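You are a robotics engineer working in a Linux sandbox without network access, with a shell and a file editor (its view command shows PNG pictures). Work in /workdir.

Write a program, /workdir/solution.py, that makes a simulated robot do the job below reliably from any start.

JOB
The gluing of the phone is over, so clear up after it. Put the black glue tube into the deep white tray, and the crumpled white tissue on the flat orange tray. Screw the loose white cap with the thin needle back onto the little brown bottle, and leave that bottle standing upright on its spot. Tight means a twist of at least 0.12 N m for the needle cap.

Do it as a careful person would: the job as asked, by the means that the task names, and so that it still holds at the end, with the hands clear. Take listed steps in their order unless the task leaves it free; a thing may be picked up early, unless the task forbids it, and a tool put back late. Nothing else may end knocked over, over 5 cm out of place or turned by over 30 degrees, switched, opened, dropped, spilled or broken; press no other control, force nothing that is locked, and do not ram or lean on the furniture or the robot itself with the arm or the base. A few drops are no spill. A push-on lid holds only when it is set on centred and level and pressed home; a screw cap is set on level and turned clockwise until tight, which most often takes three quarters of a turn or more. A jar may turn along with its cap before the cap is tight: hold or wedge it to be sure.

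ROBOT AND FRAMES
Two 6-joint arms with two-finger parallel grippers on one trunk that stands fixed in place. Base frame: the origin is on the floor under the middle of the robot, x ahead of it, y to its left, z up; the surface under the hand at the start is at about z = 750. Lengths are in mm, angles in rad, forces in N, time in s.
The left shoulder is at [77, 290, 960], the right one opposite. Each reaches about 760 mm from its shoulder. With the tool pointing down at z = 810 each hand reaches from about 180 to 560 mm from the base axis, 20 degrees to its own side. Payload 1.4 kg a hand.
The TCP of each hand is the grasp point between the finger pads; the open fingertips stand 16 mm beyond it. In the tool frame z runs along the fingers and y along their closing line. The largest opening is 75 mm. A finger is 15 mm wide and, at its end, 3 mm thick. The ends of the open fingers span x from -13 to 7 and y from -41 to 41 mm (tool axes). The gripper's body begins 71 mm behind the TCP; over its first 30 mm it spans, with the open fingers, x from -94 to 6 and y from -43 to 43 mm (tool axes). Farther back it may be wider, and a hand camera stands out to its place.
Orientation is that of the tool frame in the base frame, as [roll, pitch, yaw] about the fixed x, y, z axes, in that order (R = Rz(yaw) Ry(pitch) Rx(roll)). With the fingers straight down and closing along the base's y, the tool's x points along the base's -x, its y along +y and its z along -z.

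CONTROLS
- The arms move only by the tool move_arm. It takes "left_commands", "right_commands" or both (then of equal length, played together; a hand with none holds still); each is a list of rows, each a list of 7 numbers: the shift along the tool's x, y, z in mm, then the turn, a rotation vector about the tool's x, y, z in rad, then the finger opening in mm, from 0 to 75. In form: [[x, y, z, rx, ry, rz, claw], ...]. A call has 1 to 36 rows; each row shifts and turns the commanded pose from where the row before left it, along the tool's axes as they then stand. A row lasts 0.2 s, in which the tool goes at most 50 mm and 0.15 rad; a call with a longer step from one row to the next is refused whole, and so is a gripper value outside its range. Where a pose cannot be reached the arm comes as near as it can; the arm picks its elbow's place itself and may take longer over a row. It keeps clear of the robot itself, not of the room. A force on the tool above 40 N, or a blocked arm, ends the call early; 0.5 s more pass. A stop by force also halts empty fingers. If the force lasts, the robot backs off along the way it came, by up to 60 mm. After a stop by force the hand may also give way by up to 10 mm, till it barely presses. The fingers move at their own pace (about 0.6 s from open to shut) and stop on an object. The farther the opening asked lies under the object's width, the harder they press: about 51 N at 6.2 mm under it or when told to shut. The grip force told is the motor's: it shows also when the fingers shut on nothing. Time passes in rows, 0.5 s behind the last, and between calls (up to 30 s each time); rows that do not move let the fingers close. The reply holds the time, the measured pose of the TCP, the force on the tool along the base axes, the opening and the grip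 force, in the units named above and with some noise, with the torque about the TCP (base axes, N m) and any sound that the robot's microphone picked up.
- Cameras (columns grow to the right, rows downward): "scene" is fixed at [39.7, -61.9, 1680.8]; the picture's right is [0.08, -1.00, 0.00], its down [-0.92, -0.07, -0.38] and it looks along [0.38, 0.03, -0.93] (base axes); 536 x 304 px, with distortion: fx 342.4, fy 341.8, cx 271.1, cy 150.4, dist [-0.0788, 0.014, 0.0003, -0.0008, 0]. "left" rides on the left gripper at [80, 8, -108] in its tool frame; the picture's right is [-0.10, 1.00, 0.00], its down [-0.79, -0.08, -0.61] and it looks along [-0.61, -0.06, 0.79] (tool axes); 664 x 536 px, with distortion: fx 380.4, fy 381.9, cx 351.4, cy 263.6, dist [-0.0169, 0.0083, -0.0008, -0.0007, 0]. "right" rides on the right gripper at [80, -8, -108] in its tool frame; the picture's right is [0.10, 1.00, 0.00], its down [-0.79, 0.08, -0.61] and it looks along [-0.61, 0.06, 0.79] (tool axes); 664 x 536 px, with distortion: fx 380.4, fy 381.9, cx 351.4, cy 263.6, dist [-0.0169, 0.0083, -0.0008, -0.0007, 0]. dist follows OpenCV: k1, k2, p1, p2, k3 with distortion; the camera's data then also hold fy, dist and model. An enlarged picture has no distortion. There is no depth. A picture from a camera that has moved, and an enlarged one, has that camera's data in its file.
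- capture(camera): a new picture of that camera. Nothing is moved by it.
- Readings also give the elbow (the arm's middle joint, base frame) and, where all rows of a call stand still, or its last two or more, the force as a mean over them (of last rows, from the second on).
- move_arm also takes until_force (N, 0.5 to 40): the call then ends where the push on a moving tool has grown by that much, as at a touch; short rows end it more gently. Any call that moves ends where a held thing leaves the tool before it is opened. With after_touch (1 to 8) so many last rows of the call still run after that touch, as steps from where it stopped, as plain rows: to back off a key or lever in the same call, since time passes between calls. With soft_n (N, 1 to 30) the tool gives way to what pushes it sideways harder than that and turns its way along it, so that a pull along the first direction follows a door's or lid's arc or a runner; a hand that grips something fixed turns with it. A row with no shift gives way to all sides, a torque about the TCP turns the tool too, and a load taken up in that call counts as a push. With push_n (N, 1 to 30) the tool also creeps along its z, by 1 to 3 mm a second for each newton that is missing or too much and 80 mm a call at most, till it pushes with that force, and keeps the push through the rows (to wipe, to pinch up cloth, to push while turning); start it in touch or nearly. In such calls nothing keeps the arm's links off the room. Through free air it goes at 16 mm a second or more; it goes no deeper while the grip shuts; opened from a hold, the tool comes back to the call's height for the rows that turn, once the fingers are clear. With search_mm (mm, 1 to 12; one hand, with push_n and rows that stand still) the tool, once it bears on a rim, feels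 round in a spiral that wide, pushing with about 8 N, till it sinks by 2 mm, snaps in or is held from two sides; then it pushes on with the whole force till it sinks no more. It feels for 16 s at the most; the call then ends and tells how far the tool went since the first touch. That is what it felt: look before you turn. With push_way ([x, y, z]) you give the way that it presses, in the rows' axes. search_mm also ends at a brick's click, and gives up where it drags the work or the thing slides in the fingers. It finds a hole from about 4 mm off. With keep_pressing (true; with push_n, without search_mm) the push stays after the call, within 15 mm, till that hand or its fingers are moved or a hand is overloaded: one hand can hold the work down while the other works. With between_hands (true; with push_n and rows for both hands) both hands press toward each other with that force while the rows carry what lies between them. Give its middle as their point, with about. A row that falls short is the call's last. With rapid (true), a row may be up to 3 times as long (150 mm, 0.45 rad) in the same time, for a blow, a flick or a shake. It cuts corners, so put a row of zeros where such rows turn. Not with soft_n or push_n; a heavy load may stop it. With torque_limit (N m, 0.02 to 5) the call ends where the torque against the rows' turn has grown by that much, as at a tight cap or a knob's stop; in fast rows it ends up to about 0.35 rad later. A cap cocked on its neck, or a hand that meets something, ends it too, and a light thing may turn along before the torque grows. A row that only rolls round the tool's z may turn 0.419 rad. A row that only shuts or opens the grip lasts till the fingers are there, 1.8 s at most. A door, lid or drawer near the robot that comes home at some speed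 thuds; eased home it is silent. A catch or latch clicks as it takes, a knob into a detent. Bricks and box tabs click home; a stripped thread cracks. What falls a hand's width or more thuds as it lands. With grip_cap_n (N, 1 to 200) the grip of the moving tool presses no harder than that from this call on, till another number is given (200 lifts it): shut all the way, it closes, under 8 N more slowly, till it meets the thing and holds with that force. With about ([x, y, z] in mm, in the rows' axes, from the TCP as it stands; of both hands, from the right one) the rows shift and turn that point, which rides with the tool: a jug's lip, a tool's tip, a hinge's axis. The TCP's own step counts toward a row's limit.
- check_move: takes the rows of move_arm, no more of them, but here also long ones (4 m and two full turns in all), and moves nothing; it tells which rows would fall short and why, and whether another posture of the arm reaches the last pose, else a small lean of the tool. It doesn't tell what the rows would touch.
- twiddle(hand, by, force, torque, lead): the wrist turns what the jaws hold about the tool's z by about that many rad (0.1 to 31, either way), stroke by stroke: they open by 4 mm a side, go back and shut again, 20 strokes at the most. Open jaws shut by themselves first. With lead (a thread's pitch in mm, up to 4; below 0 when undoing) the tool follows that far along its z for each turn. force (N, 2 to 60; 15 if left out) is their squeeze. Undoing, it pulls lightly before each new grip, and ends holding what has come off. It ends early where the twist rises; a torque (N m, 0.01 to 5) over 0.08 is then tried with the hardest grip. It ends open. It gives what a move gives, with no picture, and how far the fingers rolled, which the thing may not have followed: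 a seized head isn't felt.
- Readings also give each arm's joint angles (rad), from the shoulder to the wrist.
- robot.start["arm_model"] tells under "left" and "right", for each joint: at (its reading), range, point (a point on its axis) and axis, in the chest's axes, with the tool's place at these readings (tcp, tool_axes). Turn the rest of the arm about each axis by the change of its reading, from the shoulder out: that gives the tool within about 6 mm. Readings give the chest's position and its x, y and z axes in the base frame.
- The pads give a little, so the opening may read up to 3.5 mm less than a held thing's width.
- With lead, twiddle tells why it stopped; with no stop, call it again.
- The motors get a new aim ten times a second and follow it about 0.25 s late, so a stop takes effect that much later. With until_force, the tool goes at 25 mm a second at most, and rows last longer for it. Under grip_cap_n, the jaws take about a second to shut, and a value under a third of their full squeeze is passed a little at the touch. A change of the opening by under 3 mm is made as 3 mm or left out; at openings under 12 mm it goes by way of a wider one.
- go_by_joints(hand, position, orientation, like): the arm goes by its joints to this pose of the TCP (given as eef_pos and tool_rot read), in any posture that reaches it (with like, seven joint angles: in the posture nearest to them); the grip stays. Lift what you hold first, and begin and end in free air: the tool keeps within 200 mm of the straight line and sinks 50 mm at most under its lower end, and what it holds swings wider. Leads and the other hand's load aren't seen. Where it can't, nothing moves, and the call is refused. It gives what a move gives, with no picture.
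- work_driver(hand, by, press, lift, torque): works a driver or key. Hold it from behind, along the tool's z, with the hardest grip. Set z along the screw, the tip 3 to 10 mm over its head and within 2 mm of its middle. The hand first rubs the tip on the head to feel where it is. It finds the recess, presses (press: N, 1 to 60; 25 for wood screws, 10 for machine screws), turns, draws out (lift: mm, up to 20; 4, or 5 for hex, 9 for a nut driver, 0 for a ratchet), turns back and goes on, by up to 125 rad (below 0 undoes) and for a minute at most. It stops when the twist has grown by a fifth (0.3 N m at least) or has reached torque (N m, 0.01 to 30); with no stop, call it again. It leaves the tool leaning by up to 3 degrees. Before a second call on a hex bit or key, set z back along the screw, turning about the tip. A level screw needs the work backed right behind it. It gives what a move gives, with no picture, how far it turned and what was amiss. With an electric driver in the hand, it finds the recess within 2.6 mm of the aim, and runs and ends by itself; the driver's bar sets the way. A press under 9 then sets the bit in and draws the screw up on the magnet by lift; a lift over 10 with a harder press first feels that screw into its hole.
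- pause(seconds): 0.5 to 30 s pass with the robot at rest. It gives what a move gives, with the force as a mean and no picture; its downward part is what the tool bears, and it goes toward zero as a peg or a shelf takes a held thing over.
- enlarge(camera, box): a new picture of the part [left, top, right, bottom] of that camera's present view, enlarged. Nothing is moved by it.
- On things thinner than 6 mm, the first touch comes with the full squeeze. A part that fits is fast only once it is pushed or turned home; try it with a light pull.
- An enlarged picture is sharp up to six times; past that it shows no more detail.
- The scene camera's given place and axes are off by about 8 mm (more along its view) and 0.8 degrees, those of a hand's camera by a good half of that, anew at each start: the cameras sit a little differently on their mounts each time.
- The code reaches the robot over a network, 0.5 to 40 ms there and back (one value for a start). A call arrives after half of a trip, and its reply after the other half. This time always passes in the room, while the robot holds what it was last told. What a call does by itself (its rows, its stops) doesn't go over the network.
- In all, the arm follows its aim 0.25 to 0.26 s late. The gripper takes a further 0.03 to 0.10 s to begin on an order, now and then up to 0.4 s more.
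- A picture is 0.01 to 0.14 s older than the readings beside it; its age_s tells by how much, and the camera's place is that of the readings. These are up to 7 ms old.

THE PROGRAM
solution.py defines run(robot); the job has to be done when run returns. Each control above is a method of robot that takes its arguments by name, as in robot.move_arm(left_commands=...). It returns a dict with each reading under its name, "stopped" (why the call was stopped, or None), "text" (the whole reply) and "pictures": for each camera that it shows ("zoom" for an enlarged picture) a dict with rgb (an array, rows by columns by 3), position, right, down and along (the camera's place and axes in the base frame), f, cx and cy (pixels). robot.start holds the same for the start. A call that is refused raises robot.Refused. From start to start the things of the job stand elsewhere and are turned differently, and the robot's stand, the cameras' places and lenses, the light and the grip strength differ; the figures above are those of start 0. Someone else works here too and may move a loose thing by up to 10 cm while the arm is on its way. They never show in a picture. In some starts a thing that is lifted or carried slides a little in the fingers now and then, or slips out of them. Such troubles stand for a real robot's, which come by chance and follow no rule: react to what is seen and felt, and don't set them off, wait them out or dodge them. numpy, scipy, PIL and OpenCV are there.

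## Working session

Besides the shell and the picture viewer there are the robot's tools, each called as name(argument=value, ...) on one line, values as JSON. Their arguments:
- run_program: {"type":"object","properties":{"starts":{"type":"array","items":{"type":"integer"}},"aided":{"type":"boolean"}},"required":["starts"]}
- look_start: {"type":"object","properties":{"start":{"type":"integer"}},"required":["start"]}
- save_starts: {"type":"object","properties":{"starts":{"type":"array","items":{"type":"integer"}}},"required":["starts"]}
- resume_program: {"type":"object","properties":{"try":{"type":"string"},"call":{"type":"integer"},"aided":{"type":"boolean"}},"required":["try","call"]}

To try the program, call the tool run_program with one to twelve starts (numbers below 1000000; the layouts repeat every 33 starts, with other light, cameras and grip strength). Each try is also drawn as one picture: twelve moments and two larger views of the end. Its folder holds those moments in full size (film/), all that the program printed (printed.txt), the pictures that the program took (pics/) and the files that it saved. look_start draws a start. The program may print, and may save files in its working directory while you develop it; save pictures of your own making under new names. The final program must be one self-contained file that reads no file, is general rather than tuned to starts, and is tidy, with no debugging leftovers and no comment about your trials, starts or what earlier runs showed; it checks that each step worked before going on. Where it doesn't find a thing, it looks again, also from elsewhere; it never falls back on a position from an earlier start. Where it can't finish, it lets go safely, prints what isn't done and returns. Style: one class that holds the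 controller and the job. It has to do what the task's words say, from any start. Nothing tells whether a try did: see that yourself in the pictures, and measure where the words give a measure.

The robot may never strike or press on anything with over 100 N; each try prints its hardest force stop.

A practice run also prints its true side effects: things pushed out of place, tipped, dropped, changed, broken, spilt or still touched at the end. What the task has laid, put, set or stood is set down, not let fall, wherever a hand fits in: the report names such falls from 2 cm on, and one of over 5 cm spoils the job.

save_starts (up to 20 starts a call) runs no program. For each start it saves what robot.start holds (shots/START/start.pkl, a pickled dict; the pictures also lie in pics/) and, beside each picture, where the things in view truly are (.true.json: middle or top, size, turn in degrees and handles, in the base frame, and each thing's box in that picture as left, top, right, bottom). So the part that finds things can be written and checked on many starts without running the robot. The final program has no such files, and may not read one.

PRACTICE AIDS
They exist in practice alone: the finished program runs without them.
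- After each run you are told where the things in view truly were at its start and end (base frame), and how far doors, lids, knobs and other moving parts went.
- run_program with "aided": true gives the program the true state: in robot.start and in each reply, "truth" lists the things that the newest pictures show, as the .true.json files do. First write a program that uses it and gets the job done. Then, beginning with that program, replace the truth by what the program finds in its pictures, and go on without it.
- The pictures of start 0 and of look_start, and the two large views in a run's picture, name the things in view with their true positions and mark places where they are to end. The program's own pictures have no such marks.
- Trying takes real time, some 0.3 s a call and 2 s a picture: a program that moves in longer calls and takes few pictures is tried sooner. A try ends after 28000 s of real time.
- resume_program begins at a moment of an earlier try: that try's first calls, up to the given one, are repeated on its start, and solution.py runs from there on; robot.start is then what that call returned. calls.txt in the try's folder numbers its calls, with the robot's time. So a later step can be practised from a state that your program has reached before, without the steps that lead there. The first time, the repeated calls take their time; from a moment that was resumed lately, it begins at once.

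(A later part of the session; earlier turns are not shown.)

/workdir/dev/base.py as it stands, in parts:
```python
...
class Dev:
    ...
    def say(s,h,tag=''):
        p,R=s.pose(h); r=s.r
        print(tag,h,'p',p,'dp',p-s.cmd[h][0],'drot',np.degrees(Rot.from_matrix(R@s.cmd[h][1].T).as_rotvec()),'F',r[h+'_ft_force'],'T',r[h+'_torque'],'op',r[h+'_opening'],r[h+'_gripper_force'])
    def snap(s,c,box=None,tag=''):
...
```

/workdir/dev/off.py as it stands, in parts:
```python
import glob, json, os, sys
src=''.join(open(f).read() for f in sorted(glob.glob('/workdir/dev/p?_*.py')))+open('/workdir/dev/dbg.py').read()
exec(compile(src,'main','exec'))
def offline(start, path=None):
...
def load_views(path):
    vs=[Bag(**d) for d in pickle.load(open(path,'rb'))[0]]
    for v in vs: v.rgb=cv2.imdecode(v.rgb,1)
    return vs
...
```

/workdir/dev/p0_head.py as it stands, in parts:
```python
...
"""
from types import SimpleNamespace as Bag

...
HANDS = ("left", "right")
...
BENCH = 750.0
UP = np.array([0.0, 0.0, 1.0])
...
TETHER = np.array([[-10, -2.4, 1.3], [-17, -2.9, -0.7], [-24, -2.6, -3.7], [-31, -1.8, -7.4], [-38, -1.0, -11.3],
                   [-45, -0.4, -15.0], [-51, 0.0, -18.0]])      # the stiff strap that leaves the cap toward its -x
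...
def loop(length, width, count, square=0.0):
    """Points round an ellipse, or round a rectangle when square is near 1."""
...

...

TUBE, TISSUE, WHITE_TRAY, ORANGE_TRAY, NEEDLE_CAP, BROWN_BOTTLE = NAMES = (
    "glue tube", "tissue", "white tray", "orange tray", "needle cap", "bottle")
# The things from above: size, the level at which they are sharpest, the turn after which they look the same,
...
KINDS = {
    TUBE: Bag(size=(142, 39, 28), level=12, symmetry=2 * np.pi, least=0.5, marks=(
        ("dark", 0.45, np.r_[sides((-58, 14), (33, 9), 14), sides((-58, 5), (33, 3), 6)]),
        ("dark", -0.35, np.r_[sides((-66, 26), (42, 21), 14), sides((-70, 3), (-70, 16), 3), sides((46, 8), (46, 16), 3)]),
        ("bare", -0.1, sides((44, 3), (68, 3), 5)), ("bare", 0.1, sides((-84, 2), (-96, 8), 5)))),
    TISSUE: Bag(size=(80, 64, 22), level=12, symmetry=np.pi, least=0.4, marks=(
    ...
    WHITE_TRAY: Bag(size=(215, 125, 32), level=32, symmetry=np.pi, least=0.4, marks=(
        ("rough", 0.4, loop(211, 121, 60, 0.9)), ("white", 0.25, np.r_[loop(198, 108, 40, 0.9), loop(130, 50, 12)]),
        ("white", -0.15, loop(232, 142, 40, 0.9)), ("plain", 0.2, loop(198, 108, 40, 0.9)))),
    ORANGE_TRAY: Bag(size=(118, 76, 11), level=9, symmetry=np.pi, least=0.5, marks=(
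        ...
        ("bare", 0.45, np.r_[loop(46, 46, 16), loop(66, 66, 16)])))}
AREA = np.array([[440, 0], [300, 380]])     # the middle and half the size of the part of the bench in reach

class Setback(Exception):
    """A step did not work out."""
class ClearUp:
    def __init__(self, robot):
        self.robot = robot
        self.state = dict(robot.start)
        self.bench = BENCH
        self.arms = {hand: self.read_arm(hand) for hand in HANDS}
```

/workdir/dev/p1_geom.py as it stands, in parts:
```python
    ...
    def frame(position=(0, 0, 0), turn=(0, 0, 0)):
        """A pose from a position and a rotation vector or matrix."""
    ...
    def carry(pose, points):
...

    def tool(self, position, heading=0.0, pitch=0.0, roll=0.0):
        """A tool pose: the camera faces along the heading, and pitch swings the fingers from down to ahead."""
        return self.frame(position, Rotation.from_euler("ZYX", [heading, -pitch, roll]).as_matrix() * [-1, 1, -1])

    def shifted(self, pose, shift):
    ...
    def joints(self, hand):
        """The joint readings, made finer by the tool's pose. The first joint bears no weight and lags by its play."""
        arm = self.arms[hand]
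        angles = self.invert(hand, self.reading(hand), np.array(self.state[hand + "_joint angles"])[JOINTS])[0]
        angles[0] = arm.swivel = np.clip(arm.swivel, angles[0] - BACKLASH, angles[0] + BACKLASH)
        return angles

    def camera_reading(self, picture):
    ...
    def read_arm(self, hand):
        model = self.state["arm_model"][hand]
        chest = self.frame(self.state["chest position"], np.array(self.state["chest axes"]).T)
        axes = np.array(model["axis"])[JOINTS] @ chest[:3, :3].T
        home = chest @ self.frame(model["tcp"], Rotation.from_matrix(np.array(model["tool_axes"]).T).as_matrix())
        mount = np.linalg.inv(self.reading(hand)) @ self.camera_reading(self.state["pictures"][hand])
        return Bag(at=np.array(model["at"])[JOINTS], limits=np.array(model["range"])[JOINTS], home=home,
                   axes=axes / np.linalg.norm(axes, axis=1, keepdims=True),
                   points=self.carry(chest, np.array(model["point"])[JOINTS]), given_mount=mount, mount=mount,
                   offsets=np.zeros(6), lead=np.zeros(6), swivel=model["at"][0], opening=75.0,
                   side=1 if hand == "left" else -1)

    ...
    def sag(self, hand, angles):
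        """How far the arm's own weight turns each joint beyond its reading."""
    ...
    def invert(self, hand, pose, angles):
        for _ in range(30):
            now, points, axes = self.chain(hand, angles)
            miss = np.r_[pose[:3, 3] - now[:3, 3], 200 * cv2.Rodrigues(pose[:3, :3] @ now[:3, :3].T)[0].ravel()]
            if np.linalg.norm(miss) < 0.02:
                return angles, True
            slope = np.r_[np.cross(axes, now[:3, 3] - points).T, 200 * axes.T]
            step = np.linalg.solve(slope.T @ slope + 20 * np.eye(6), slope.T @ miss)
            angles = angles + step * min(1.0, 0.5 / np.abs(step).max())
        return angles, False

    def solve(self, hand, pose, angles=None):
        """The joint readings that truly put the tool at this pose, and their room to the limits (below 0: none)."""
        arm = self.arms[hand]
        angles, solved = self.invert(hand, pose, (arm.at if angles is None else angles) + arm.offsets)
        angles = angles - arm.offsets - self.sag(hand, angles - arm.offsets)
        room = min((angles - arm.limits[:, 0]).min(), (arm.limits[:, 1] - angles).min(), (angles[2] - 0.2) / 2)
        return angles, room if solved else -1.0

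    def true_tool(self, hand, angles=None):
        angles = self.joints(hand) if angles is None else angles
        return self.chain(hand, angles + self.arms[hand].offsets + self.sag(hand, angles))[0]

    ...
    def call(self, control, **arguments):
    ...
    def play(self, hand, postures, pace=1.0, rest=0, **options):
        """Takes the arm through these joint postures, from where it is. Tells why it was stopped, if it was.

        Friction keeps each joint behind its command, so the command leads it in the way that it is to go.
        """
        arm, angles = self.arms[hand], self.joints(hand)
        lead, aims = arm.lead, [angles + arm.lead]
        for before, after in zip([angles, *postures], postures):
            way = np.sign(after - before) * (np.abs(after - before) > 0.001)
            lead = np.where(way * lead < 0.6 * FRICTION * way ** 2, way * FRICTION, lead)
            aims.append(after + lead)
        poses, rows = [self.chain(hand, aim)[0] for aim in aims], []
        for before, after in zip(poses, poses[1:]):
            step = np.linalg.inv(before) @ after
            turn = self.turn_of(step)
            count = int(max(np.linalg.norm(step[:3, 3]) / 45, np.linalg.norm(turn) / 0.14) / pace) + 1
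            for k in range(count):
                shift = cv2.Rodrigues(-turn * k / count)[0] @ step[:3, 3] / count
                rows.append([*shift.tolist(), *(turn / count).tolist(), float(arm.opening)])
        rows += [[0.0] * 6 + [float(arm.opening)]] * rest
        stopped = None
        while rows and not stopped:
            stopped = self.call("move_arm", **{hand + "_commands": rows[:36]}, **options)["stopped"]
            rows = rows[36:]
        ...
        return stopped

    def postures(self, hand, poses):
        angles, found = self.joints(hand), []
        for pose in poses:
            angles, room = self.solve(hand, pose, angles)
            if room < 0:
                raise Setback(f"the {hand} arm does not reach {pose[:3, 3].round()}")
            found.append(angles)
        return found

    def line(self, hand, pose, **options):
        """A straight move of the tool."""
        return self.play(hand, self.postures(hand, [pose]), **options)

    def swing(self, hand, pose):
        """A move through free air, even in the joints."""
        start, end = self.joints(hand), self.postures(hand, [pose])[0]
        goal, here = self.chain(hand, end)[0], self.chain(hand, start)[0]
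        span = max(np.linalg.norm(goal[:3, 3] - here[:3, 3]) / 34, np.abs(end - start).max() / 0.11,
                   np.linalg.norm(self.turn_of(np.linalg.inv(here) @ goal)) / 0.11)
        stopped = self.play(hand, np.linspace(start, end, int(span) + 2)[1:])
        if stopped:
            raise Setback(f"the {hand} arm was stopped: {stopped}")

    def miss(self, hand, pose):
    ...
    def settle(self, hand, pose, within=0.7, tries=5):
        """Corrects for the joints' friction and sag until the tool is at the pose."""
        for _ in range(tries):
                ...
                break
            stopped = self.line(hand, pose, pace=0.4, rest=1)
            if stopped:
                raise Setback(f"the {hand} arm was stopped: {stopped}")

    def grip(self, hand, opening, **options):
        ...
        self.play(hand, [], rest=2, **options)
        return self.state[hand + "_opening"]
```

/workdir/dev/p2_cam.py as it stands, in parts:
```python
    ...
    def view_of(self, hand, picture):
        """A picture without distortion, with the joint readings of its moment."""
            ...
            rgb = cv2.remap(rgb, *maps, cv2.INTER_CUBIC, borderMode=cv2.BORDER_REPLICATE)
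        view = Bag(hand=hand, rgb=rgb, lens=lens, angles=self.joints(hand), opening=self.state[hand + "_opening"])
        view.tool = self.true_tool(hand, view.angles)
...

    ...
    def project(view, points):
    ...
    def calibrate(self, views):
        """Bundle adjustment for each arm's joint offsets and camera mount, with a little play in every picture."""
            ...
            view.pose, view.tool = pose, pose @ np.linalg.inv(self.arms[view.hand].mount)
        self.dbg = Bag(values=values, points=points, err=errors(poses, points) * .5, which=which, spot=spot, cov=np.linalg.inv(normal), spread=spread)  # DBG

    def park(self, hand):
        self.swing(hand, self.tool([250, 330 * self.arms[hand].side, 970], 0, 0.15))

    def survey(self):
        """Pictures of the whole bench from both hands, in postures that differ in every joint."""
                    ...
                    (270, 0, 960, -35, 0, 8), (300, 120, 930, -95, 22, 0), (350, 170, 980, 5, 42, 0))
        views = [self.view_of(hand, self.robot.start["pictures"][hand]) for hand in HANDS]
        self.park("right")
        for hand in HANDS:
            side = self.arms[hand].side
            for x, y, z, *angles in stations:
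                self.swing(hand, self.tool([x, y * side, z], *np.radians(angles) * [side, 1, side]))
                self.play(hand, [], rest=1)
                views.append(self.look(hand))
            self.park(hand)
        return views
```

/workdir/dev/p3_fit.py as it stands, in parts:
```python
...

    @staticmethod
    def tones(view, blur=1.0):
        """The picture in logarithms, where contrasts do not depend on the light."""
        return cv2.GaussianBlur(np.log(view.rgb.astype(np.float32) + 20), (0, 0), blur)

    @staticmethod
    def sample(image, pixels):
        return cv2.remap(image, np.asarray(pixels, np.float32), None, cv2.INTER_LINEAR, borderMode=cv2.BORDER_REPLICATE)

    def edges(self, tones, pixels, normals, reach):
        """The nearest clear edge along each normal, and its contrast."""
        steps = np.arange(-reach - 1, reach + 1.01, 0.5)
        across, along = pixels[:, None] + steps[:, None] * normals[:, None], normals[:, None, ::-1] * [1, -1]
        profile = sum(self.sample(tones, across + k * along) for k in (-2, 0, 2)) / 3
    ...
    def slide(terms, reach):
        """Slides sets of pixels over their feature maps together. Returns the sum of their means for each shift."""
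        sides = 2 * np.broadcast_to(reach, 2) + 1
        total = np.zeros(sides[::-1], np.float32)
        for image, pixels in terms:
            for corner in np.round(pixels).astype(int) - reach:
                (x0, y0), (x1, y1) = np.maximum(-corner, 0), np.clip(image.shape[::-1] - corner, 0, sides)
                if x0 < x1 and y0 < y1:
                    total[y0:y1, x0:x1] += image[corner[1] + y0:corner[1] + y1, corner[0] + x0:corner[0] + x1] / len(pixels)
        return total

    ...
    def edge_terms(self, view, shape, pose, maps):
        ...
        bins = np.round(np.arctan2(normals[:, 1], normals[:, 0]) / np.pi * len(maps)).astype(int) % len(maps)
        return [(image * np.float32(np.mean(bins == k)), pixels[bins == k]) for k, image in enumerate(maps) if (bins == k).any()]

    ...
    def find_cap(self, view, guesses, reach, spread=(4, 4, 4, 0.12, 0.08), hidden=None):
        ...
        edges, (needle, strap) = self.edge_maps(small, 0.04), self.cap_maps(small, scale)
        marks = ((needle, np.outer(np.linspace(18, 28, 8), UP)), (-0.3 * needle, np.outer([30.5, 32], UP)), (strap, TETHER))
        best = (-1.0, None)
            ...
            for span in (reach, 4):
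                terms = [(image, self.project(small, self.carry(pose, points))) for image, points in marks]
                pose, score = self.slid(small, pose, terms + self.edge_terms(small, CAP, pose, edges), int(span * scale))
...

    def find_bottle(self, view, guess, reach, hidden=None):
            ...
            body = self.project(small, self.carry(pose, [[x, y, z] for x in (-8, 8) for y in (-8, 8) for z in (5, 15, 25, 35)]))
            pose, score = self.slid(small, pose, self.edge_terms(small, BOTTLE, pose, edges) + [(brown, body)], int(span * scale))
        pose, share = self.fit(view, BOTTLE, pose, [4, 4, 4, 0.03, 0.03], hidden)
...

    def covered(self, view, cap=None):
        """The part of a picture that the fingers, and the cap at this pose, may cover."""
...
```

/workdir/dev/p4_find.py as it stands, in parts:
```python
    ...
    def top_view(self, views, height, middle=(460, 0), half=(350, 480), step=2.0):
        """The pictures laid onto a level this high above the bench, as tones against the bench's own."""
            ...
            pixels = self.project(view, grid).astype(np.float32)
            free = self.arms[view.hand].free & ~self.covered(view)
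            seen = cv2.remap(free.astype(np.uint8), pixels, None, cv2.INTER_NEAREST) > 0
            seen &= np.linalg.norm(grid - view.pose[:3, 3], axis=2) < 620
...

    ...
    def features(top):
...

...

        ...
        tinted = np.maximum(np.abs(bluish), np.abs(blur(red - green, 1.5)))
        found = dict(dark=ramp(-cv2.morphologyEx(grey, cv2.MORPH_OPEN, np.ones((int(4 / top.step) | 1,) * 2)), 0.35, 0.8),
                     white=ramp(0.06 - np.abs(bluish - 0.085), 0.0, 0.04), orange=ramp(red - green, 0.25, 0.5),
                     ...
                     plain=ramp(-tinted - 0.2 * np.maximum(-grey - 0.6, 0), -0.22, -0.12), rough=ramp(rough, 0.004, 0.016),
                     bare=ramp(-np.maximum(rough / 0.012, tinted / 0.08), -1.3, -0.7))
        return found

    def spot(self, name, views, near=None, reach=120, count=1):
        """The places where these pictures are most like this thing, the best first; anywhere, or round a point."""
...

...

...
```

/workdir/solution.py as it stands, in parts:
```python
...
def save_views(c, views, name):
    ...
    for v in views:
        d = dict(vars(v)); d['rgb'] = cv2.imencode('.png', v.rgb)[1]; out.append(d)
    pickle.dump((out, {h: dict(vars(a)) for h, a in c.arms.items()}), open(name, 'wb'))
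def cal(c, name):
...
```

```bash
cd /workdir; python - <<'EOF'
import re
def sub(path,*pairs):
    s=open(path).read()
    for a,b in pairs:
        assert a in s,(path,a)
        s=s.replace(a,b)
    open(path,'w').write(s)
sub('dev/p0_head.py',
("from types import","from itertools import product\nfrom types import"),
("TUBE, TISSUE, WHITE_TRAY, ORANGE_TRAY, NEEDLE_CAP, BROWN_BOTTLE = NAMES = (\n    \"glue tube\", \"tissue\", \"white tray\", \"orange tray\", \"needle cap\", \"bottle\")",
 "TUBE, TISSUE, WHITE_TRAY, ORANGE_TRAY, BROWN_BOTTLE, NEEDLE_CAP = NAMES = (\n    \"glue tube\", \"tissue\", \"white tray\", \"orange tray\", \"bottle\", \"needle cap\")"),
('''        ("rough", 0.4, loop(211, 121, 60, 0.9)), ("white", 0.25, np.r_[loop(198, 108, 40, 0.9), loop(130, 50, 12)]),
        ("white", -0.15, loop(232, 142, 40, 0.9)), ("plain", 0.2, loop(198, 108, 40, 0.9)))),''',
'''        ("rough", 0.4, loop(211, 121, 60, 0.9)), ("rough", -0.15, loop(150, 60, 24, 0.9)),
        ("white", 0.2, np.r_[loop(198, 108, 40, 0.9), loop(130, 50, 12)]), ("white", -0.15, loop(232, 142, 40, 0.9)),
        ("plain", 0.1, loop(198, 108, 40, 0.9)))),'''),
("AREA = np","""# How the things that go into the trays are held: the opening before, in and after the grip, the hardest squeeze, and
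# how far above the touch they are let go.
GRIPS = {TUBE: Bag(wide=62, shut=0, loose=48, squeeze=28, above=0), TISSUE: Bag(wide=75, shut=26, loose=68, squeeze=28, above=10)}
MARGIN = 8                              # kept from everything that stands on the bench
CLUTTER = 90                            # the height taken for things that are not known
AREA = np"""),
("        self.bench = BENCH\n","        self.bench = BENCH\n        self.things = {}\n        self.clutter = None\n        self.lost = False\n"),
)
sub('dev/p1_geom.py',
("opening=75.0,\n","opening=75.0,\n                   load=None, parked=False,"),
("parked=False,                   side","parked=False, side"),
("        angles = angles - arm.offsets - self.sag(hand, angles - arm.offsets)\n",
 "        angles = angles - arm.offsets - self.sag(hand, angles - arm.offsets)\n        angles -= 2 * np.pi * np.round((angles - arm.limits.mean(1)) / (2 * np.pi))\n"),
("for _ in range(30):\n            now","for _ in range(20):\n            now"),
('''        """A straight move of the tool."""
        return self.play(hand, self.postures(hand, [pose]), **options)
''','''        """A straight move of the tool."""
        self.follow(hand, self.postures(hand, [pose]), **options)
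'''),
('''    def postures(self''','''    def follow(self, hand, postures, **options):
        stopped = self.play(hand, postures, **options)
        if stopped:
            raise Setback(f"the {hand} arm was stopped: {stopped}")

    def postures(self'''),
('''    def swing(self, hand, pose):
        """A move through free air, even in the joints."""
        start, end = self.joints(hand), self.postures(hand, [pose])[0]
''','''    def between(self, hand, start, end):
        """Postures that lead evenly from one to another."""
'''),
('''        stopped = self.play(hand, np.linspace(start, end, int(span) + 2)[1:])
        if stopped:
            raise Setback(f"the {hand} arm was stopped: {stopped}")
''','''        return list(np.linspace(start, end, int(span) + 2)[1:])

    def swing(self, hand, pose):
        """A move through free air."""
        self.follow(hand, self.between(hand, self.joints(hand), self.solve_or_fail(hand, pose)), rest=1)
'''),
('''        angles, found = self.joints(hand), []
        for pose in poses:
            angles, room = self.solve(hand, pose, angles)
            if room < 0:
                raise Setback(f"the {hand} arm does not reach {pose[:3, 3].round()}")
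            found.append(angles)
        return found
''','''        return [self.solve_or_fail(hand, pose) for pose in poses]
'''),
('''    def true_tool(''','''    def solve_or_fail(self, hand, pose):
        angles, room = self.solve(hand, pose)
        if room < 0:
            raise Setback(f"the {hand} arm does not reach {pose[:3, 3].round()}")
        return angles

    def reaches(self, hand, *poses):
        return all(self.solve(hand, pose)[1] > 0.05 for pose in poses)

    def true_tool('''),
('''    def solve(self, hand, pose, angles=None):''','''    def solve(self, hand, pose):'''),
('''        angles, solved = self.invert(hand, pose, (arm.at if angles is None else angles) + arm.offsets)
''','''        outward, heading = self.bearing(pose[:3, 3] - arm.points[0]), self.heading(pose)
        first = np.array([-outward, 0.6, 1.7, 0.9, np.pi / 2, self.wrap(heading - outward)])
        angles, solved = self.invert(hand, pose, first)
'''),
('''    def tool(self''','''    @staticmethod
    def bearing(way):
        return np.arctan2(way[1], way[0])

    @staticmethod
    def wrap(angle, period=2 * np.pi):
        return (angle + period / 2) % period - period / 2

    def heading(self, pose):
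        """The way that the camera of a tool at this pose faces."""
        return self.bearing(pose[:3, 1]) - np.pi / 2

    def tool(self'''),
('''            stopped = self.line(hand, pose, pace=0.4, rest=1)
            if stopped:
                raise Setback(f"the {hand} arm was stopped: {stopped}")
''','''            self.line(hand, pose, pace=0.4, rest=1)
'''),
('''        arm, angles = self.arms[hand], self.joints(hand)
        lead, aims''','''        arm, angles = self.arms[hand], self.joints(hand)
        arm.parked = False
        lead, aims'''),
('''        return self.state[hand + "_opening"]
''','''
    def relax(self, hand):
        """Sets the command to where the arm is, so that it does not spring when it lets go."""
        self.call("go_by_joints", hand=hand, position=self.state[hand + "_eef_pos"],
                  orientation=self.state[hand + "_tool_rot"], like=self.state[hand + "_joint angles"])
        self.arms[hand].lead = np.zeros(6)

    def touch(self, hand, force=3, rows=7):
        """Creeps straight down until the hand, or what it holds, rests on something."""
        self.follow(hand, [], rest=rows, push_n=force, push_way=(-self.true_tool(hand)[2, :3]).tolist())
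        self.relax(hand)
'''),
)
sub('dev/p2_cam.py',
('''angles=self.joints(hand), opening=self.state[hand + "_opening"])''','''angles=self.joints(hand), opening=self.state[hand + "_opening"],
                   load=self.arms[hand].load)'''),
('''        self.swing(hand, self.tool([250, 330 * self.arms[hand].side, 970], 0, 0.15))
''','''        arm = self.arms[hand]
        if not arm.parked:
            self.travel(hand, self.tool([250, 330 * arm.side, 970], 0, 0.15))
            arm.parked = True
'''),
('''                self.play(hand, [], rest=1)
''',''),
('''        views = [self.view_of(hand, self.robot.start["pictures"][hand]) for hand in HANDS]
        self.park("right")
        for hand in HANDS:
            side''','''        views = []
        for hand in HANDS:
            self.make_way(hand)
            side'''),
('''            self.park(hand)
        return views''','''        return views'''),
('''    def survey(self)''','''    def make_way(self, hand):
        self.park(HANDS[hand == "left"])

    def survey(self)'''),
('''        self.dbg = Bag''','''        heights = points[np.linalg.norm(points[:, :2] - AREA[0], axis=1) < 500, 2]
        self.bench = float(np.clip(np.percentile(heights[np.abs(heights - BENCH) < 12], 30), BENCH - 8, BENCH + 4))
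        self.dbg = Bag'''),
)
s=open('dev/p3_fit.py').read()
s=s[:s.index("    def covered(")]+'''    def covered(self, view, solids=()):
        """The part of a picture that the fingers, their load and these other solids may cover."""
        mask, half = np.zeros(view.rgb.shape[:2], np.uint8), view.opening / 2
        fingers = [[(x, side * (half + y), z) for z, xs, ys in ((16.5, (-4, 7.5), (-0.5, 4)), (-35, (-30, 7.5), (-0.5, 22)))
                    for x in xs for y in ys] for side in (-1, 1)]
        for solid in [self.carry(view.tool, part) for part in fingers] + list(solids):
            cv2.fillConvexPoly(mask, cv2.convexHull(np.clip(self.project(view, solid), -9e3, 9e3).astype(np.int32)), 1)
        return mask > 0
'''
open('dev/p3_fit.py','w').write(s)
sub('dev/p4_find.py',
('''            free = self.arms[view.hand].free & ~self.covered(view)
''','''            load = self.solids(view.load.name, view.tool @ view.load.pose) if view.load else ()
            free = self.arms[view.hand].free & ~self.covered(view, load)
'''),
('''        found = dict(dark''','''        return dict(dark'''),
('''-1.3, -0.7))
        return found
''','''-1.3, -0.7), seen=inner)
'''),
)
s=open('dev/p4_find.py').read()
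s=s[:s.index("    def spot(")]+'''    def spot(self, name, views, last=None, count=1):
        """Where these pictures are most like this thing, as (score, pose), the best first: anywhere, or round its last pose."""
        kind, step = KINDS[name], 2.0 if last is None else 1.5
        middle, reach = AREA if last is None else (last[:2, 3], np.array([120, 120]))
        top = self.top_view(views, kind.level, middle, reach + kind.size[0] / 2 + 20, step)
        features, found = self.features(top), []
        centre, span = np.round((middle - top.corner) / step), (reach / step).astype(int)
        before = 0.0 if last is None else self.bearing(last[:3, 0])

        def scores(angle, pixel, span):
            turn = np.array([[np.cos(angle), np.sin(angle)], [-np.sin(angle), np.cos(angle)]]) / step
            marks = [(feature, weight, pixel + points @ turn) for feature, weight, points in kind.marks]
            likeness = self.slide([(weight, features[feature], pixels) for feature, weight, pixels in marks], span)
            seen = self.slide([(abs(weight), features["seen"], pixels[::2]) for _, weight, pixels in marks], span)
            return likeness / (0.2 + 0.8 * seen)

        turns = self.wrap(np.arange(0, kind.symmetry, 0.17), kind.symmetry)
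        total = np.array([scores(before + turn, centre, span) for turn in turns])
        if last is not None:
            away = np.linalg.norm(np.indices(total.shape[1:]) - span[0], axis=0) * step
            total -= 0.06 * np.minimum(away / 60, 1) + 0.06 * np.minimum(np.abs(turns), 1)[:, None, None]
        for _ in range(count):
            k, y, x = np.unravel_index(total.argmax(), total.shape)
            total[:, max(y - 12, 0):y + 13, max(x - 12, 0):x + 13] = -9
            pixel, angle = centre + [x, y] - span, before + turns[k]
            fine = np.array([scores(angle + 0.03 * k, pixel, 4) for k in range(-4, 5)])
            k, y, x = np.array(ndimage.center_of_mass(np.maximum(fine - fine.max() + 0.015, 0))) - 4
            found.append((float(fine.max()), self.frame([*(top.corner + (pixel + [x, y]) * step), self.bench], UP * (angle + 0.03 * k))))
        return found

    def take_stock(self, views):
        """Finds the things of the job in the pictures of a survey, and marks all else on the bench as clutter."""
        self.things, self.lost = {}, False
        for name in NAMES[:-1]:
            score, pose = self.spot(name, views)[0]
            if score > KINDS[name].least:
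                self.things[name] = pose
        others = [(other, pose) for other, pose in self.things.items()]
        self.cap_places = [pose for score, pose in self.spot(NEEDLE_CAP, views, count=8)
                           if all(self.outside(other, at, pose[:3, 3]) > 12 for other, at in others)]
        if self.cap_places:
            self.things[NEEDLE_CAP] = self.cap_places[0]
        top = self.top_view(views, 12, AREA[0], AREA[1] + 150)
        features = self.features(top)
        taken = ((features["bare"] <= 0) | (features["dark"] > 0)).astype(np.uint8)
        places = np.dstack([*np.indices(taken.shape)[::-1] * top.step, taken * 0]) + [*top.corner, 0]
        for name, pose in self.things.items():
            taken[self.outside(name, pose, places) < 18] = 0
        taken = cv2.morphologyEx(cv2.morphologyEx(taken, cv2.MORPH_OPEN, np.ones((4, 4))), cv2.MORPH_CLOSE, np.ones((9, 9)))
        taken = cv2.dilate(cv2.morphologyEx(taken, cv2.MORPH_OPEN, np.ones((10, 10))), np.ones((5, 5)))
        self.clutter = Bag(heights=taken * float(CLUTTER), corner=top.corner, step=top.step)

    def where(self, name):
        if name not in self.things:
            self.lost = True
            raise Setback(f"the {name} is not to be seen")
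        return self.things[name]

    def see(self, hand, name):
        """Finds a thing anew round its last place. Returns the motion from there to where it is."""
        last = self.where(name)
        score, pose = self.spot(name, [self.look(hand)], last)[0]
        self.trace("see", name, score, pose, last)  # DBG
        if score < KINDS[name].least:
            here = self.true_tool(hand)
            self.travel(hand, self.raised(hand, self.shifted(here, 50 * here[:3, 0]), 100))
            score, pose = self.spot(name, [self.look(hand)], last)[0]
            self.trace("again", name, score, pose, last)  # DBG
            if score < KINDS[name].least:
                self.lost = True
                raise Setback(f"the {name} is no longer where it was")
        self.things[name] = pose
        return pose @ np.linalg.inv(last)
'''
s=s.replace("KINDS[name].least:\n                self.things","KINDS[name].least:\n                self.things")
open('dev/p4_find.py','w').write(s)
sub('dev/p3_fit.py',
("Returns the sum of their means for each shift.","Returns the weighted sum of their means for each shift."),
("        for image, pixels in terms:\n            for corner in np.round(pixels).astype(int) - reach:",
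 "        for weight, image, pixels in terms:\n            image = image * np.float32(weight / len(pixels))\n            for corner in np.round(pixels).astype(int) - reach:"),
("corner[0] + x1] / len(pixels)","corner[0] + x1]"),
("[(image * np.float32(np.mean(bins == k)), pixels[bins == k])","[(np.mean(bins == k), image, pixels[bins == k])"),
("marks = ((needle, np.outer(np.linspace(18, 28, 8), UP)), (-0.3 * needle, np.outer([30.5, 32], UP)), (strap, TETHER))",
 "marks = ((1, needle, np.outer(np.linspace(18, 28, 8), UP)), (-0.3, needle, np.outer([30.5, 32], UP)), (1, strap, TETHER))"),
("[(image, self.project(small, self.carry(pose, points))) for image, points in marks]","[(weight, image, self.project(small, self.carry(pose, points))) for weight, image, points in marks]"),
("[(brown, body)]","[(1, brown, body)]"),
)
EOF
cat > dev/p5_plan.py <<'EOF'

    # ---------------------------------------------------------------- keeping clear

    def outside(self, name, pose, points):
        """How far these points lie outside a thing's footprint."""
        return (np.abs(self.carry(np.linalg.inv(pose), points)[..., :2]) - np.array(KINDS[name].size[:2]) / 2).max(-1)

    def solids(self, name, pose):
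        """Points all over a thing at this pose, in convex groups."""
        def rings(*profile):
            return np.concatenate([np.c_[loop(2 * radius, 2 * radius, 12), np.full(12, height)] for radius, height in profile])

        length, width, height = KINDS[name].size
        if name in GRIPS:
            parts = [np.array(list(product(np.linspace(-length / 2, length / 2, 7), (-width / 2, width / 2), (0, height))))]
        else:
            parts = [rings((9.9, -0.3), (9.9, 11), (1, 29)), np.concatenate([TETHER + [0, y, z] for y in (-2, 2) for z in (-1, 1)])]
        if name == BROWN_BOTTLE:
            parts.append(rings((16, -SEATED), (16, -10), (7, 0)))
        return [self.carry(pose, part) for part in parts]

    def hull(self, pose, opening, load=None):
        """Points all over the hand and its load."""
        points = [(x, side * (opening / 2 + y), 16 - 68 * t) for t in (0, 0.15, 0.3, 0.5, 0.75, 1) for side in (-1, 1)
                  for x in (7, -3 - 46 * t, -3 - 92 * t) for y in (0, 3 + 25 * t)]
        points += product((6, -44, -94), (-60, -20, 20, 60), (-65,))
        points += product((30, 72, 104), (-25, 0, 25), (-104, -138))
        points += product((-10,), (-30, 30), (-170, -240))
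        return np.concatenate([self.carry(pose, points), *(self.solids(load.name, pose @ load.pose) if load else ())])

    def risk(self, points, skip=()):
        """By how much, all told, these points come too near to what stands on the bench."""
        heights = np.zeros(len(points))
        if self.clutter:
            cells = (points[:, 1::-1] - self.clutter.corner[::-1]) / self.clutter.step
            heights = ndimage.map_coordinates(self.clutter.heights, cells.T, order=0, mode="nearest")
        for name, pose in self.things.items():
            if name not in skip:
                outside = self.outside(name, pose, points)
                near = (outside < MARGIN) & ((outside > -MARGIN - 7) | (name != WHITE_TRAY))
                heights = np.maximum(heights, near * (KINDS[name].size[2] + MARGIN))
        return np.maximum(heights + self.bench - points[:, 2], 0).sum()

    def raised(self, hand, pose, height):
        """The pose lifted, and drawn in toward the shoulder as far as the arm needs."""
        inward = (self.arms[hand].points[0] - pose[:3, 3]) * [1, 1, 0]
        for back in range(0, 200, 10):
            lifted = self.shifted(pose, inward / np.linalg.norm(inward) * back + UP * height)
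            if self.reaches(hand, lifted):
                return lifted
        raise Setback(f"the {hand} arm does not reach above {pose[:3, 3].round()}")

    def travel(self, hand, goal, pace=1.0):
        """Up, across and down to a pose, no higher than needed."""
        arm, here = self.arms[hand], self.true_tool(hand)
        for level in max(here[2, 3], goal[2, 3]) + np.arange(0, 180, 15):
            ends = [self.solve_or_fail(hand, self.raised(hand, pose, level - pose[2, 3])) if level > pose[2, 3] + 5 else angles
                    for pose, angles in ((here, self.joints(hand)), (goal, self.solve_or_fail(hand, goal)))]
            across = self.between(hand, *ends)
            if level > self.bench + 150 or not any(self.risk(self.hull(self.true_tool(hand, angles), arm.opening, arm.load),
                                                             [arm.load and arm.load.name]) for angles in across[:-1]):
                break
        path = self.between(hand, self.joints(hand), ends[0]) + across + self.between(hand, ends[1], self.solve_or_fail(hand, goal))
        self.follow(hand, path, pace=pace, rest=1)

    # ---------------------------------------------------------------- the tube and the tissue

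    def stance(self, hand, name, places, pitch, skip):
        """The best reachable way to have the fingers round this thing at one of these (cost, pose), as (cost, tool, pose)."""
        grip, options, shoulder = GRIPS[name], [], self.arms[hand].points[0]
        for (cost, place), flip, roll in product(places, (0, np.pi), np.radians([0, 8, -8, 15, -15]) if name == TUBE else [0]):
            heading = self.bearing(place[:3, 0]) + flip
            if abs(self.wrap(heading - self.bearing(place[:3, 3] - shoulder))) < 2.1:
                pose = self.tool([0, 0, 0], heading, pitch, roll)
                lowest = self.hull(pose, grip.wide)[:12, 2].min()
                pose[:3, 3] = place[:3, 3] - self.carry(pose, [2, 0, 8]) * [1, 1, 0] + UP * (2 - lowest)
                points = np.concatenate([self.hull(pose, grip.wide), *self.solids(name, self.shifted(place, UP))])
                options.append((cost + 4 * abs(pitch) + 12 * abs(roll) + self.risk(points, skip) / 20, pose, place))
        for option in sorted(options, key=lambda option: option[0])[:150]:
            if self.reaches(hand, option[1], self.shifted(option[1], 25 * UP)):
                return option
        return None

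    def turned(self, name, pose):
        """The ways in which this thing may be taken to lie, as (cost, pose). The tissue is nearly round."""
        turns = np.radians(np.arange(-75, 91, 15)) if name == TISSUE else [0]
        return [(3 * np.sin(turn) ** 2, pose @ self.frame(turn=UP * turn)) for turn in turns]

    def berths(self, name, tray):
        """Where this thing may be laid in its tray, as (cost, pose)."""
        if name == TISSUE:
            return self.turned(name, self.where(tray))
        places = [(abs(x) / 15 + abs(y) / 10 + abs(turn) / 10, self.where(tray) @ self.frame([x, y, 3], UP * np.radians(turn)))
                  for x, y, turn in product((0, 14, -14), (0, 10, -10, 20, -20), (0, 8, -8, 16, -16, 24, -24))]
        return [(cost, pose) for cost, pose in places if self.outside(tray, self.things[tray], self.solids(name, pose)[0]).max() < -12]

    def route(self, name, tray, pose, hands=HANDS):
        """The best way for one hand to take this thing from this pose to its tray, as (cost, hand, pitch, tool)."""
        ways = []
        for hand, pitch in product(hands, PITCHES):
            if not ways or 8 * abs(pitch) < min(way[0] for way in ways):
                take = self.stance(hand, name, self.turned(name, pose), pitch, [name])
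                lay = take and self.stance(hand, name, self.berths(name, tray), pitch, [name, tray if name == TISSUE else None])
                if lay:
                    ways.append((take[0] + lay[0], hand, pitch, take[1]))
        return min(ways, key=lambda way: way[0], default=None)

    def first_leg(self, name):
        """The best way to take up a thing that no one hand can bring to its tray."""
        takes = [(self.stance(hand, name, self.turned(name, self.where(name)), pitch, [name]), hand, pitch)
                 for hand, pitch in product(HANDS, PITCHES)]
        ways = [(take[0], hand, pitch, take[1]) for take, hand, pitch in takes if take]
        if not ways:
            raise Setback(f"the {name} is out of reach")
        return min(ways, key=lambda way: way[0])

    def relay(self, hand, name, tray, pitch):
        """A bare place where this hand can lay the thing down for the other one to take it to its tray."""
        other = HANDS[hand == "left"]
        places, here = [], self.true_tool(hand)[:3, 3]
        for x, y in product(range(260, 620, 30), range(-240, 241, 30)):
            place = np.array([x, y, self.bench])
            pose = self.frame(place, UP * self.bearing(place - self.arms[other].points[0]))
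            room = self.risk(self.carry(pose, list(product(range(-90, 91, 15), (-45, -22, 0, 22, 45), (1,)))), [name])
            if not room:
                places.append((np.linalg.norm(place - here) / 100, pose))
        ways = []
        for cost, pose in sorted(places, key=lambda place: place[0]):
            lay = self.stance(hand, name, [(cost, pose)], pitch, [name])
            onward = lay and self.route(name, tray, pose, [other])
            if onward:
                ways.append((lay[0] + onward[0], *lay[1:]))
            if len(ways) == 4:
                break
        return min(ways, key=lambda way: way[0], default=None)

    def close_in(self, hand, name, pose, looks):
        """Brings the hand toward a pose at this thing, which it looks at from each (height, way back). Returns how that lay off."""
        total = np.eye(4)
        for height, back in looks:
            aim = total @ pose
            self.travel(hand, self.raised(hand, self.shifted(aim, back * np.cross(UP, aim[:3, 1])), height))
            total = self.see(hand, name) @ total
            if np.linalg.norm((total @ pose - aim)[:3, 3]) > 20:
                raise Setback(f"the {name} has been moved")
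        return total

    def holds(self, hand):
        return self.state[hand + "_gripper_force"] > 1.2 and self.state[hand + "_opening"] > 8

    def pick(self, name, tray):
        grip = GRIPS[name]
        _, hand, pitch, pose = self.route(name, tray, self.where(name)) or self.first_leg(name)
        self.trace("pick", hand, pitch, pose)  # DBG
        self.make_way(hand)
        self.arms[hand].opening = grip.wide
        pose = self.close_in(hand, name, pose, ((115, 0), (40, 0))) @ pose
        self.line(hand, self.shifted(pose, 28 * UP), pace=0.5)
        self.settle(hand, self.shifted(pose, 28 * UP), 1.5, 2)
        self.line(hand, self.shifted(pose, 7 * UP), pace=0.25, rest=1)
        self.touch(hand)
        pose[2, 3] = self.true_tool(hand)[2, 3] + 2
        self.line(hand, pose, pace=0.2, rest=1)
        self.grip(hand, grip.shut, grip_cap_n=grip.squeeze)
        self.trace("grip", hand)  # DBG
        if not self.holds(hand):
            raise Setback(f"the fingers missed the {name}")
        lying = self.frame(self.things[name][:3, 3] * [1, 1, 0] + UP * (self.hull(pose, grip.wide)[:12, 2].min() - 2), UP * self.heading(pose))
        self.arms[hand].load = Bag(name=name, pose=np.linalg.inv(pose) @ lying, pitch=pitch, home=pose)
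        self.line(hand, self.raised(hand, pose, 25), pace=0.3, rest=1)
        return hand

    def lay(self, hand, pose):
        """Sets the tube or the tissue down from above this pose and lets go."""
        arm = self.arms[hand]
        name, grip = arm.load.name, GRIPS[arm.load.name]
        self.travel(hand, self.raised(hand, pose, 42))
        self.line(hand, self.shifted(pose, 22 * UP), pace=0.4)
        self.line(hand, self.shifted(pose, 10 * UP), pace=0.25, rest=1)
        self.touch(hand)
        self.trace("touch", hand)  # DBG
        if grip.above:
            self.line(hand, self.shifted(self.true_tool(hand), grip.above * UP), pace=0.2, rest=1)
        lying = self.true_tool(hand) @ arm.load.pose
        self.things[name], arm.load = self.frame([*lying[:2, 3], self.bench], UP * self.bearing(lying[:3, 0])), None
        for opening in np.linspace(self.state[hand + "_opening"], grip.loose, 4)[1:]:
            self.grip(hand, opening)
        self.withdraw(hand)

    def withdraw(self, hand, height=100):
        here = self.true_tool(hand)
        self.line(hand, self.raised(hand, here, 30), pace=0.3)
        self.line(hand, self.raised(hand, here, height), pace=0.7, rest=1)

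    def put(self, hand, name, tray):
        load = self.arms[hand].load
        if not self.holds(hand):
            raise Setback(f"the {name} has slipped out")
        way = self.stance(hand, name, self.berths(name, tray), load.pitch, [name, tray if name == TISSUE else None])
        self.trace("put", way)  # DBG
        if way:
            camera = (way[1] @ self.arms[hand].mount)[2, 3] - self.bench
            height = max(45, 165 - camera)
            pose = self.close_in(hand, tray, way[1], ((height, KINDS[tray].size[0] / 3), (height, 0))) @ way[1]
        else:
            way = self.relay(hand, name, tray, load.pitch)
            self.trace("relay", way)  # DBG
            pose = way[1] if way else load.home
        self.lay(hand, pose)

    def lies_in(self, name, tray):
        """Whether the thing, by its last sighting, lies wholly inside the white tray or mainly on the orange one."""
        points = self.solids(name, self.where(name))[0] if name == TUBE else self.where(name)[:3, 3]
        return self.outside(tray, self.where(tray), points).max() < (-2 if name == TUBE else -20)

    def bring(self, name, tray):
        """One try at bringing a thing to its tray. Tells whether it is there."""
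        if not self.holder() and self.lies_in(name, tray):
            return True
        hand = self.holder() or self.pick(name, tray)
        self.put(hand, name, tray)
        self.see(hand, name)
        if self.outside(tray, self.things[tray], self.things[name][:3, 3]) < 30:
            self.see(hand, tray)
        return self.lies_in(name, tray)

    def holder(self):
        return next((hand for hand in HANDS if self.arms[hand].load), None)
EOF
cat > dev/p7_job.py <<'EOF'

    # ---------------------------------------------------------------- the job

    def recover(self):
        """After a setback: notes what has slipped out, clears the hands, and looks over the bench if a thing is lost."""
        for hand in HANDS:
            arm = self.arms[hand]
            if arm.load and self.holds(hand) and self.lost:
                self.lay(hand, arm.load.home)
            elif not arm.parked and not (arm.load and self.holds(hand)):
                if arm.load:
                    self.things[arm.load.name][:2, 3] = self.true_tool(hand)[:2, 3]
                arm.load = None
                self.relax(hand)
                self.grip(hand, max(arm.opening, 48))
                self.withdraw(hand, max(40, self.bench + 130 - self.true_tool(hand)[2, 3]))
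        if self.lost:
            self.take_stock(self.survey())

    def persist(self, step, *arguments, tries=8):
        """Repeats a step until it tells that it is done."""
        troubled = False
        for _ in range(tries):
            try:
                if troubled:
                    self.recover()
                troubled = False
                if step(*arguments):
                    return True
            except (Setback, self.robot.Refused) as trouble:
                print(f"Setback: {trouble}")
                troubled = True
        return False

    def prepare(self):
        views = [self.view_of(hand, self.robot.start["pictures"][hand]) for hand in HANDS] + self.survey()
        self.calibrate(views)
        self.take_stock(views)
        self.trace("stock", views)  # DBG
EOF
python - <<'EOF'
s=open('/workdir/dev/p0_head.py').read()
s=s.replace("MARGIN = 8 ","PITCHES = np.radians([0, 10, 20, 30, 38, -10])\nSEATED = 43.0                           # the height of the cap's foot when it is screwed down\nMARGIN = 8 ")
open('/workdir/dev/p0_head.py','w').write(s)
s=open('/workdir/dev/dbg.py').read()
s+='''
def trace(c,what,*a):
    t=c.state['t']
    def P(T): return '(%.0f,%.0f,%.0f|%.0f)'%(*T[:2,3],T[2,3]-c.bench,np.degrees(c.bearing(T[:3,0])))
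    def H(T): return '(%.0f,%.0f,%.0f|h%.0f p%.0f r%.0f)'%(*T[:2,3],T[2,3]-c.bench,np.degrees(c.heading(T)),np.degrees(np.arctan2(-T[2,0],-T[2,2])),np.degrees(np.arcsin(T[2,1])))
    if what in('see','again'): print(t,what,a[0],'%.2f'%a[1],P(a[2]),'d',(a[2]-a[3])[:2,3].round(0))
    elif what=='pick': print(t,'pick',a[0],H(a[2]))
    elif what in('put','relay'): print(t,what,a[0] and '%.1f %s'%(a[0][0],H(a[0][1])))
    elif what in('grip','touch'): s=c.state; h=a[0]; print(t,what,H(c.true_tool(h)),s[h+'_opening'],s[h+'_gripper_force'],s[h+'_ft_force'])
    elif what=='stock':
        print(t,'bench %.1f'%c.bench,{n:P(p) for n,p in c.things.items()},len(c.cap_places))
        if not OFF: save_views(c,a[0],'survey.pkl'); pickle.dump(dict(c.robot.start),open('start.pkl','wb'))
    else: print(t,what,*[P(x) if getattr(x,'shape',0)==(4,4) else np.round(x,2) if isinstance(x,(float,np.ndarray)) else x for x in a])
ClearUp.trace=trace; OFF=False
_look=ClearUp.look
def look(c,h):
    v=_look(c,h)
    if c.clutter is not None: LOOKS.append(v); save_views(c,[v],'look%02d.pkl'%len(LOOKS))
    return v
ClearUp.look=look; LOOKS=[]
'''
s=s.replace("out.append(d)\n    pickle.dump((out, {h: dict(vars(a)) for h, a in c.arms.items()})","out.append(d)\n    pickle.dump((out, {h: dict(vars(a)) for h, a in c.arms.items()}, c.bench, c.things)")
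open('/workdir/dev/dbg.py','w').write(s)
s=open('/workdir/dev/off.py').read()
s=s.replace("    for v in vs: v.rgb=cv2.imdecode(v.rgb,1)","    for v in vs: v.rgb=cv2.imdecode(v.rgb,1); v.load=getattr(v,'load',None)")+"OFF=True\n"
open('/workdir/dev/off.py','w').write(s)
EOF
cat > an18.py <<'EOF'
exec(open('dev/off.py').read())
ims=[]
for s in map(int,sys.argv[1:]):
    c=offline(s,f'cal/{s}.pkl'); c.bench=744; vs=load_views(f'cal/{s}.pkl'); print(s)
    t=time.time(); c.take_stock(vs); c.trace('stock',vs); print('%.1fs'%(time.time()-t))
    top=c.top_view(vs,12,AREA[0],AREA[1]+150); g=np.clip(150+top.tones*130,0,255).astype(np.uint8)[...,::-1].copy(); g[c.clutter.heights>0,2]=255
    ims.append(g.transpose(1,0,2)[::-1,::-1])
    for n,tr_ in ((TUBE,WHITE_TRAY),(TISSUE,ORANGE_TRAY)):
        t=time.time(); r=c.route(n,tr_,c.things[n]); w=r or c.first_leg(n); c.trace('pick',*w[1:]); 
        if r: c.trace('put',c.stance(w[1],n,c.berths(n,tr_),w[2],[n,tr_ if n==TISSUE else None]))
        else:
            c.true_tool0=c.true_tool; c.true_tool=lambda h,a=None: w[3] if a is None else c.true_tool0(h,a)
            y=c.relay(w[1],n,tr_,w[2]); c.trace('relay',y); c.true_tool=c.true_tool0
            if y: w=c.route(n,tr_,y[2]); c.trace('pick',*w[1:]); c.trace('put',c.stance(w[1],n,c.berths(n,tr_),w[2],[n]))
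        print('  %.1fs'%(time.time()-t))
cv2.imwrite('s.png',np.vstack([np.hstack(ims[:3]),np.hstack(ims[3:])]))
EOF
python an18.py 0 1 2 3 14 22
```

```text
0
0.0 bench 744.0 {'glue tube': '(309,117,0|148)', 'tissue': '(252,241,0|33)', 'white tray': '(511,33,0|90)', 'orange tray': '(229,-105,0|31)', 'bottle': '(341,-251,0|0)', 'needle cap': '(342,-49,0|2)'} 7
6.9s
0.0 pick left (311,116,18|h-32 p0 r0)
0.0 put 0.9 (511,35,21|h82 p0 r0)
  0.6s
0.0 pick left (254,243,18|h48 p0 r0)
0.0 put 0.0 (231,-104,18|h31 p0 r0)
  0.1s
1
0.0 bench 744.0 {'glue tube': '(318,117,0|147)', 'tissue': '(263,240,0|32)', 'white tray': '(519,31,0|90)', 'orange tray': '(213,-76,0|-12)', 'bottle': '(344,-160,0|3)', 'needle cap': '(207,168,0|1)'} 7
6.4s
0.0 pick left (319,116,18|h-33 p0 r0)
0.0 put 0.9 (519,33,21|h82 p0 r0)
  0.5s
0.0 pick left (264,242,18|h47 p0 r0)
0.0 put 0.0 (215,-76,18|h-12 p-0 r0)
  0.1s
2
0.0 bench 744.0 {'glue tube': '(311,66,0|146)', 'tissue': '(255,190,0|33)', 'white tray': '(514,-19,0|90)', 'orange tray': '(237,-203,0|64)', 'bottle': '(390,-206,0|1)', 'needle cap': '(343,-101,0|2)'} 6
5.9s
0.0 pick right (310,67,18|h-214 p0 r0)
0.0 put 0.9 (514,-21,21|h-82 p0 r0)
  0.7s
0.0 pick right (255,190,19|h33 p10 r-0)
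0.0 put 0.7 (237,-202,19|h64 p10 r-0)
  0.1s
3
0.0 bench 744.0 {'glue tube': '(575,154,0|99)', 'tissue': '(619,282,0|2)', 'white tray': '(646,-21,0|43)', 'orange tray': '(429,205,0|66)', 'bottle': '(334,-141,0|-1)', 'needle cap': '(488,9,0|0)'} 3
5.8s
0.0 pick left (575,156,18|h-261 p0 r0)
0.0 relay 8.2 (501,121,18|h44 p0 r0)
0.0 pick right (498,118,19|h44 p38 r0)
0.0 put 4.7 (643,-22,22|h27 p38 r0)
  14.0s
0.0 pick left (618,279,18|h-118 p-10 r0)
0.0 put 3.5 (432,205,18|h-9 p-10 r0)
  0.4s
14
0.0 bench 744.0 {'glue tube': '(320,119,0|146)', 'tissue': '(264,241,0|31)', 'white tray': '(522,36,0|90)', 'orange tray': '(261,-155,0|8)', 'bottle': '(184,-326,0|-2)', 'needle cap': '(355,-44,0|6)'} 8
5.9s
0.0 pick left (321,118,18|h-34 p0 r0)
0.0 put 0.0 (522,38,21|h-270 p0 r0)
  0.3s
0.0 pick left (265,242,18|h46 p0 r0)
0.0 put 0.0 (263,-155,18|h8 p0 r0)
  0.1s
22
0.0 bench 744.0 {'glue tube': '(571,131,0|95)', 'tissue': '(618,256,0|-3)', 'white tray': '(654,-68,0|45)', 'orange tray': '(309,64,0|75)', 'bottle': '(438,-73,0|-1)', 'needle cap': '(481,-5,0|0)'} 5
5.8s
0.0 pick left (571,133,18|h-265 p0 r0)
0.0 relay 8.6 (531,121,18|h42 p0 r0)
0.0 pick right (528,118,19|h42 p38 r0)
0.0 put 5.5 (651,-69,22|h21 p38 r0)
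  8.8s
0.0 pick left (616,254,18|h-123 p-10 r-0)
0.0 put 1.4 (310,61,18|h-75 p-10 r-0)
  0.4s
```

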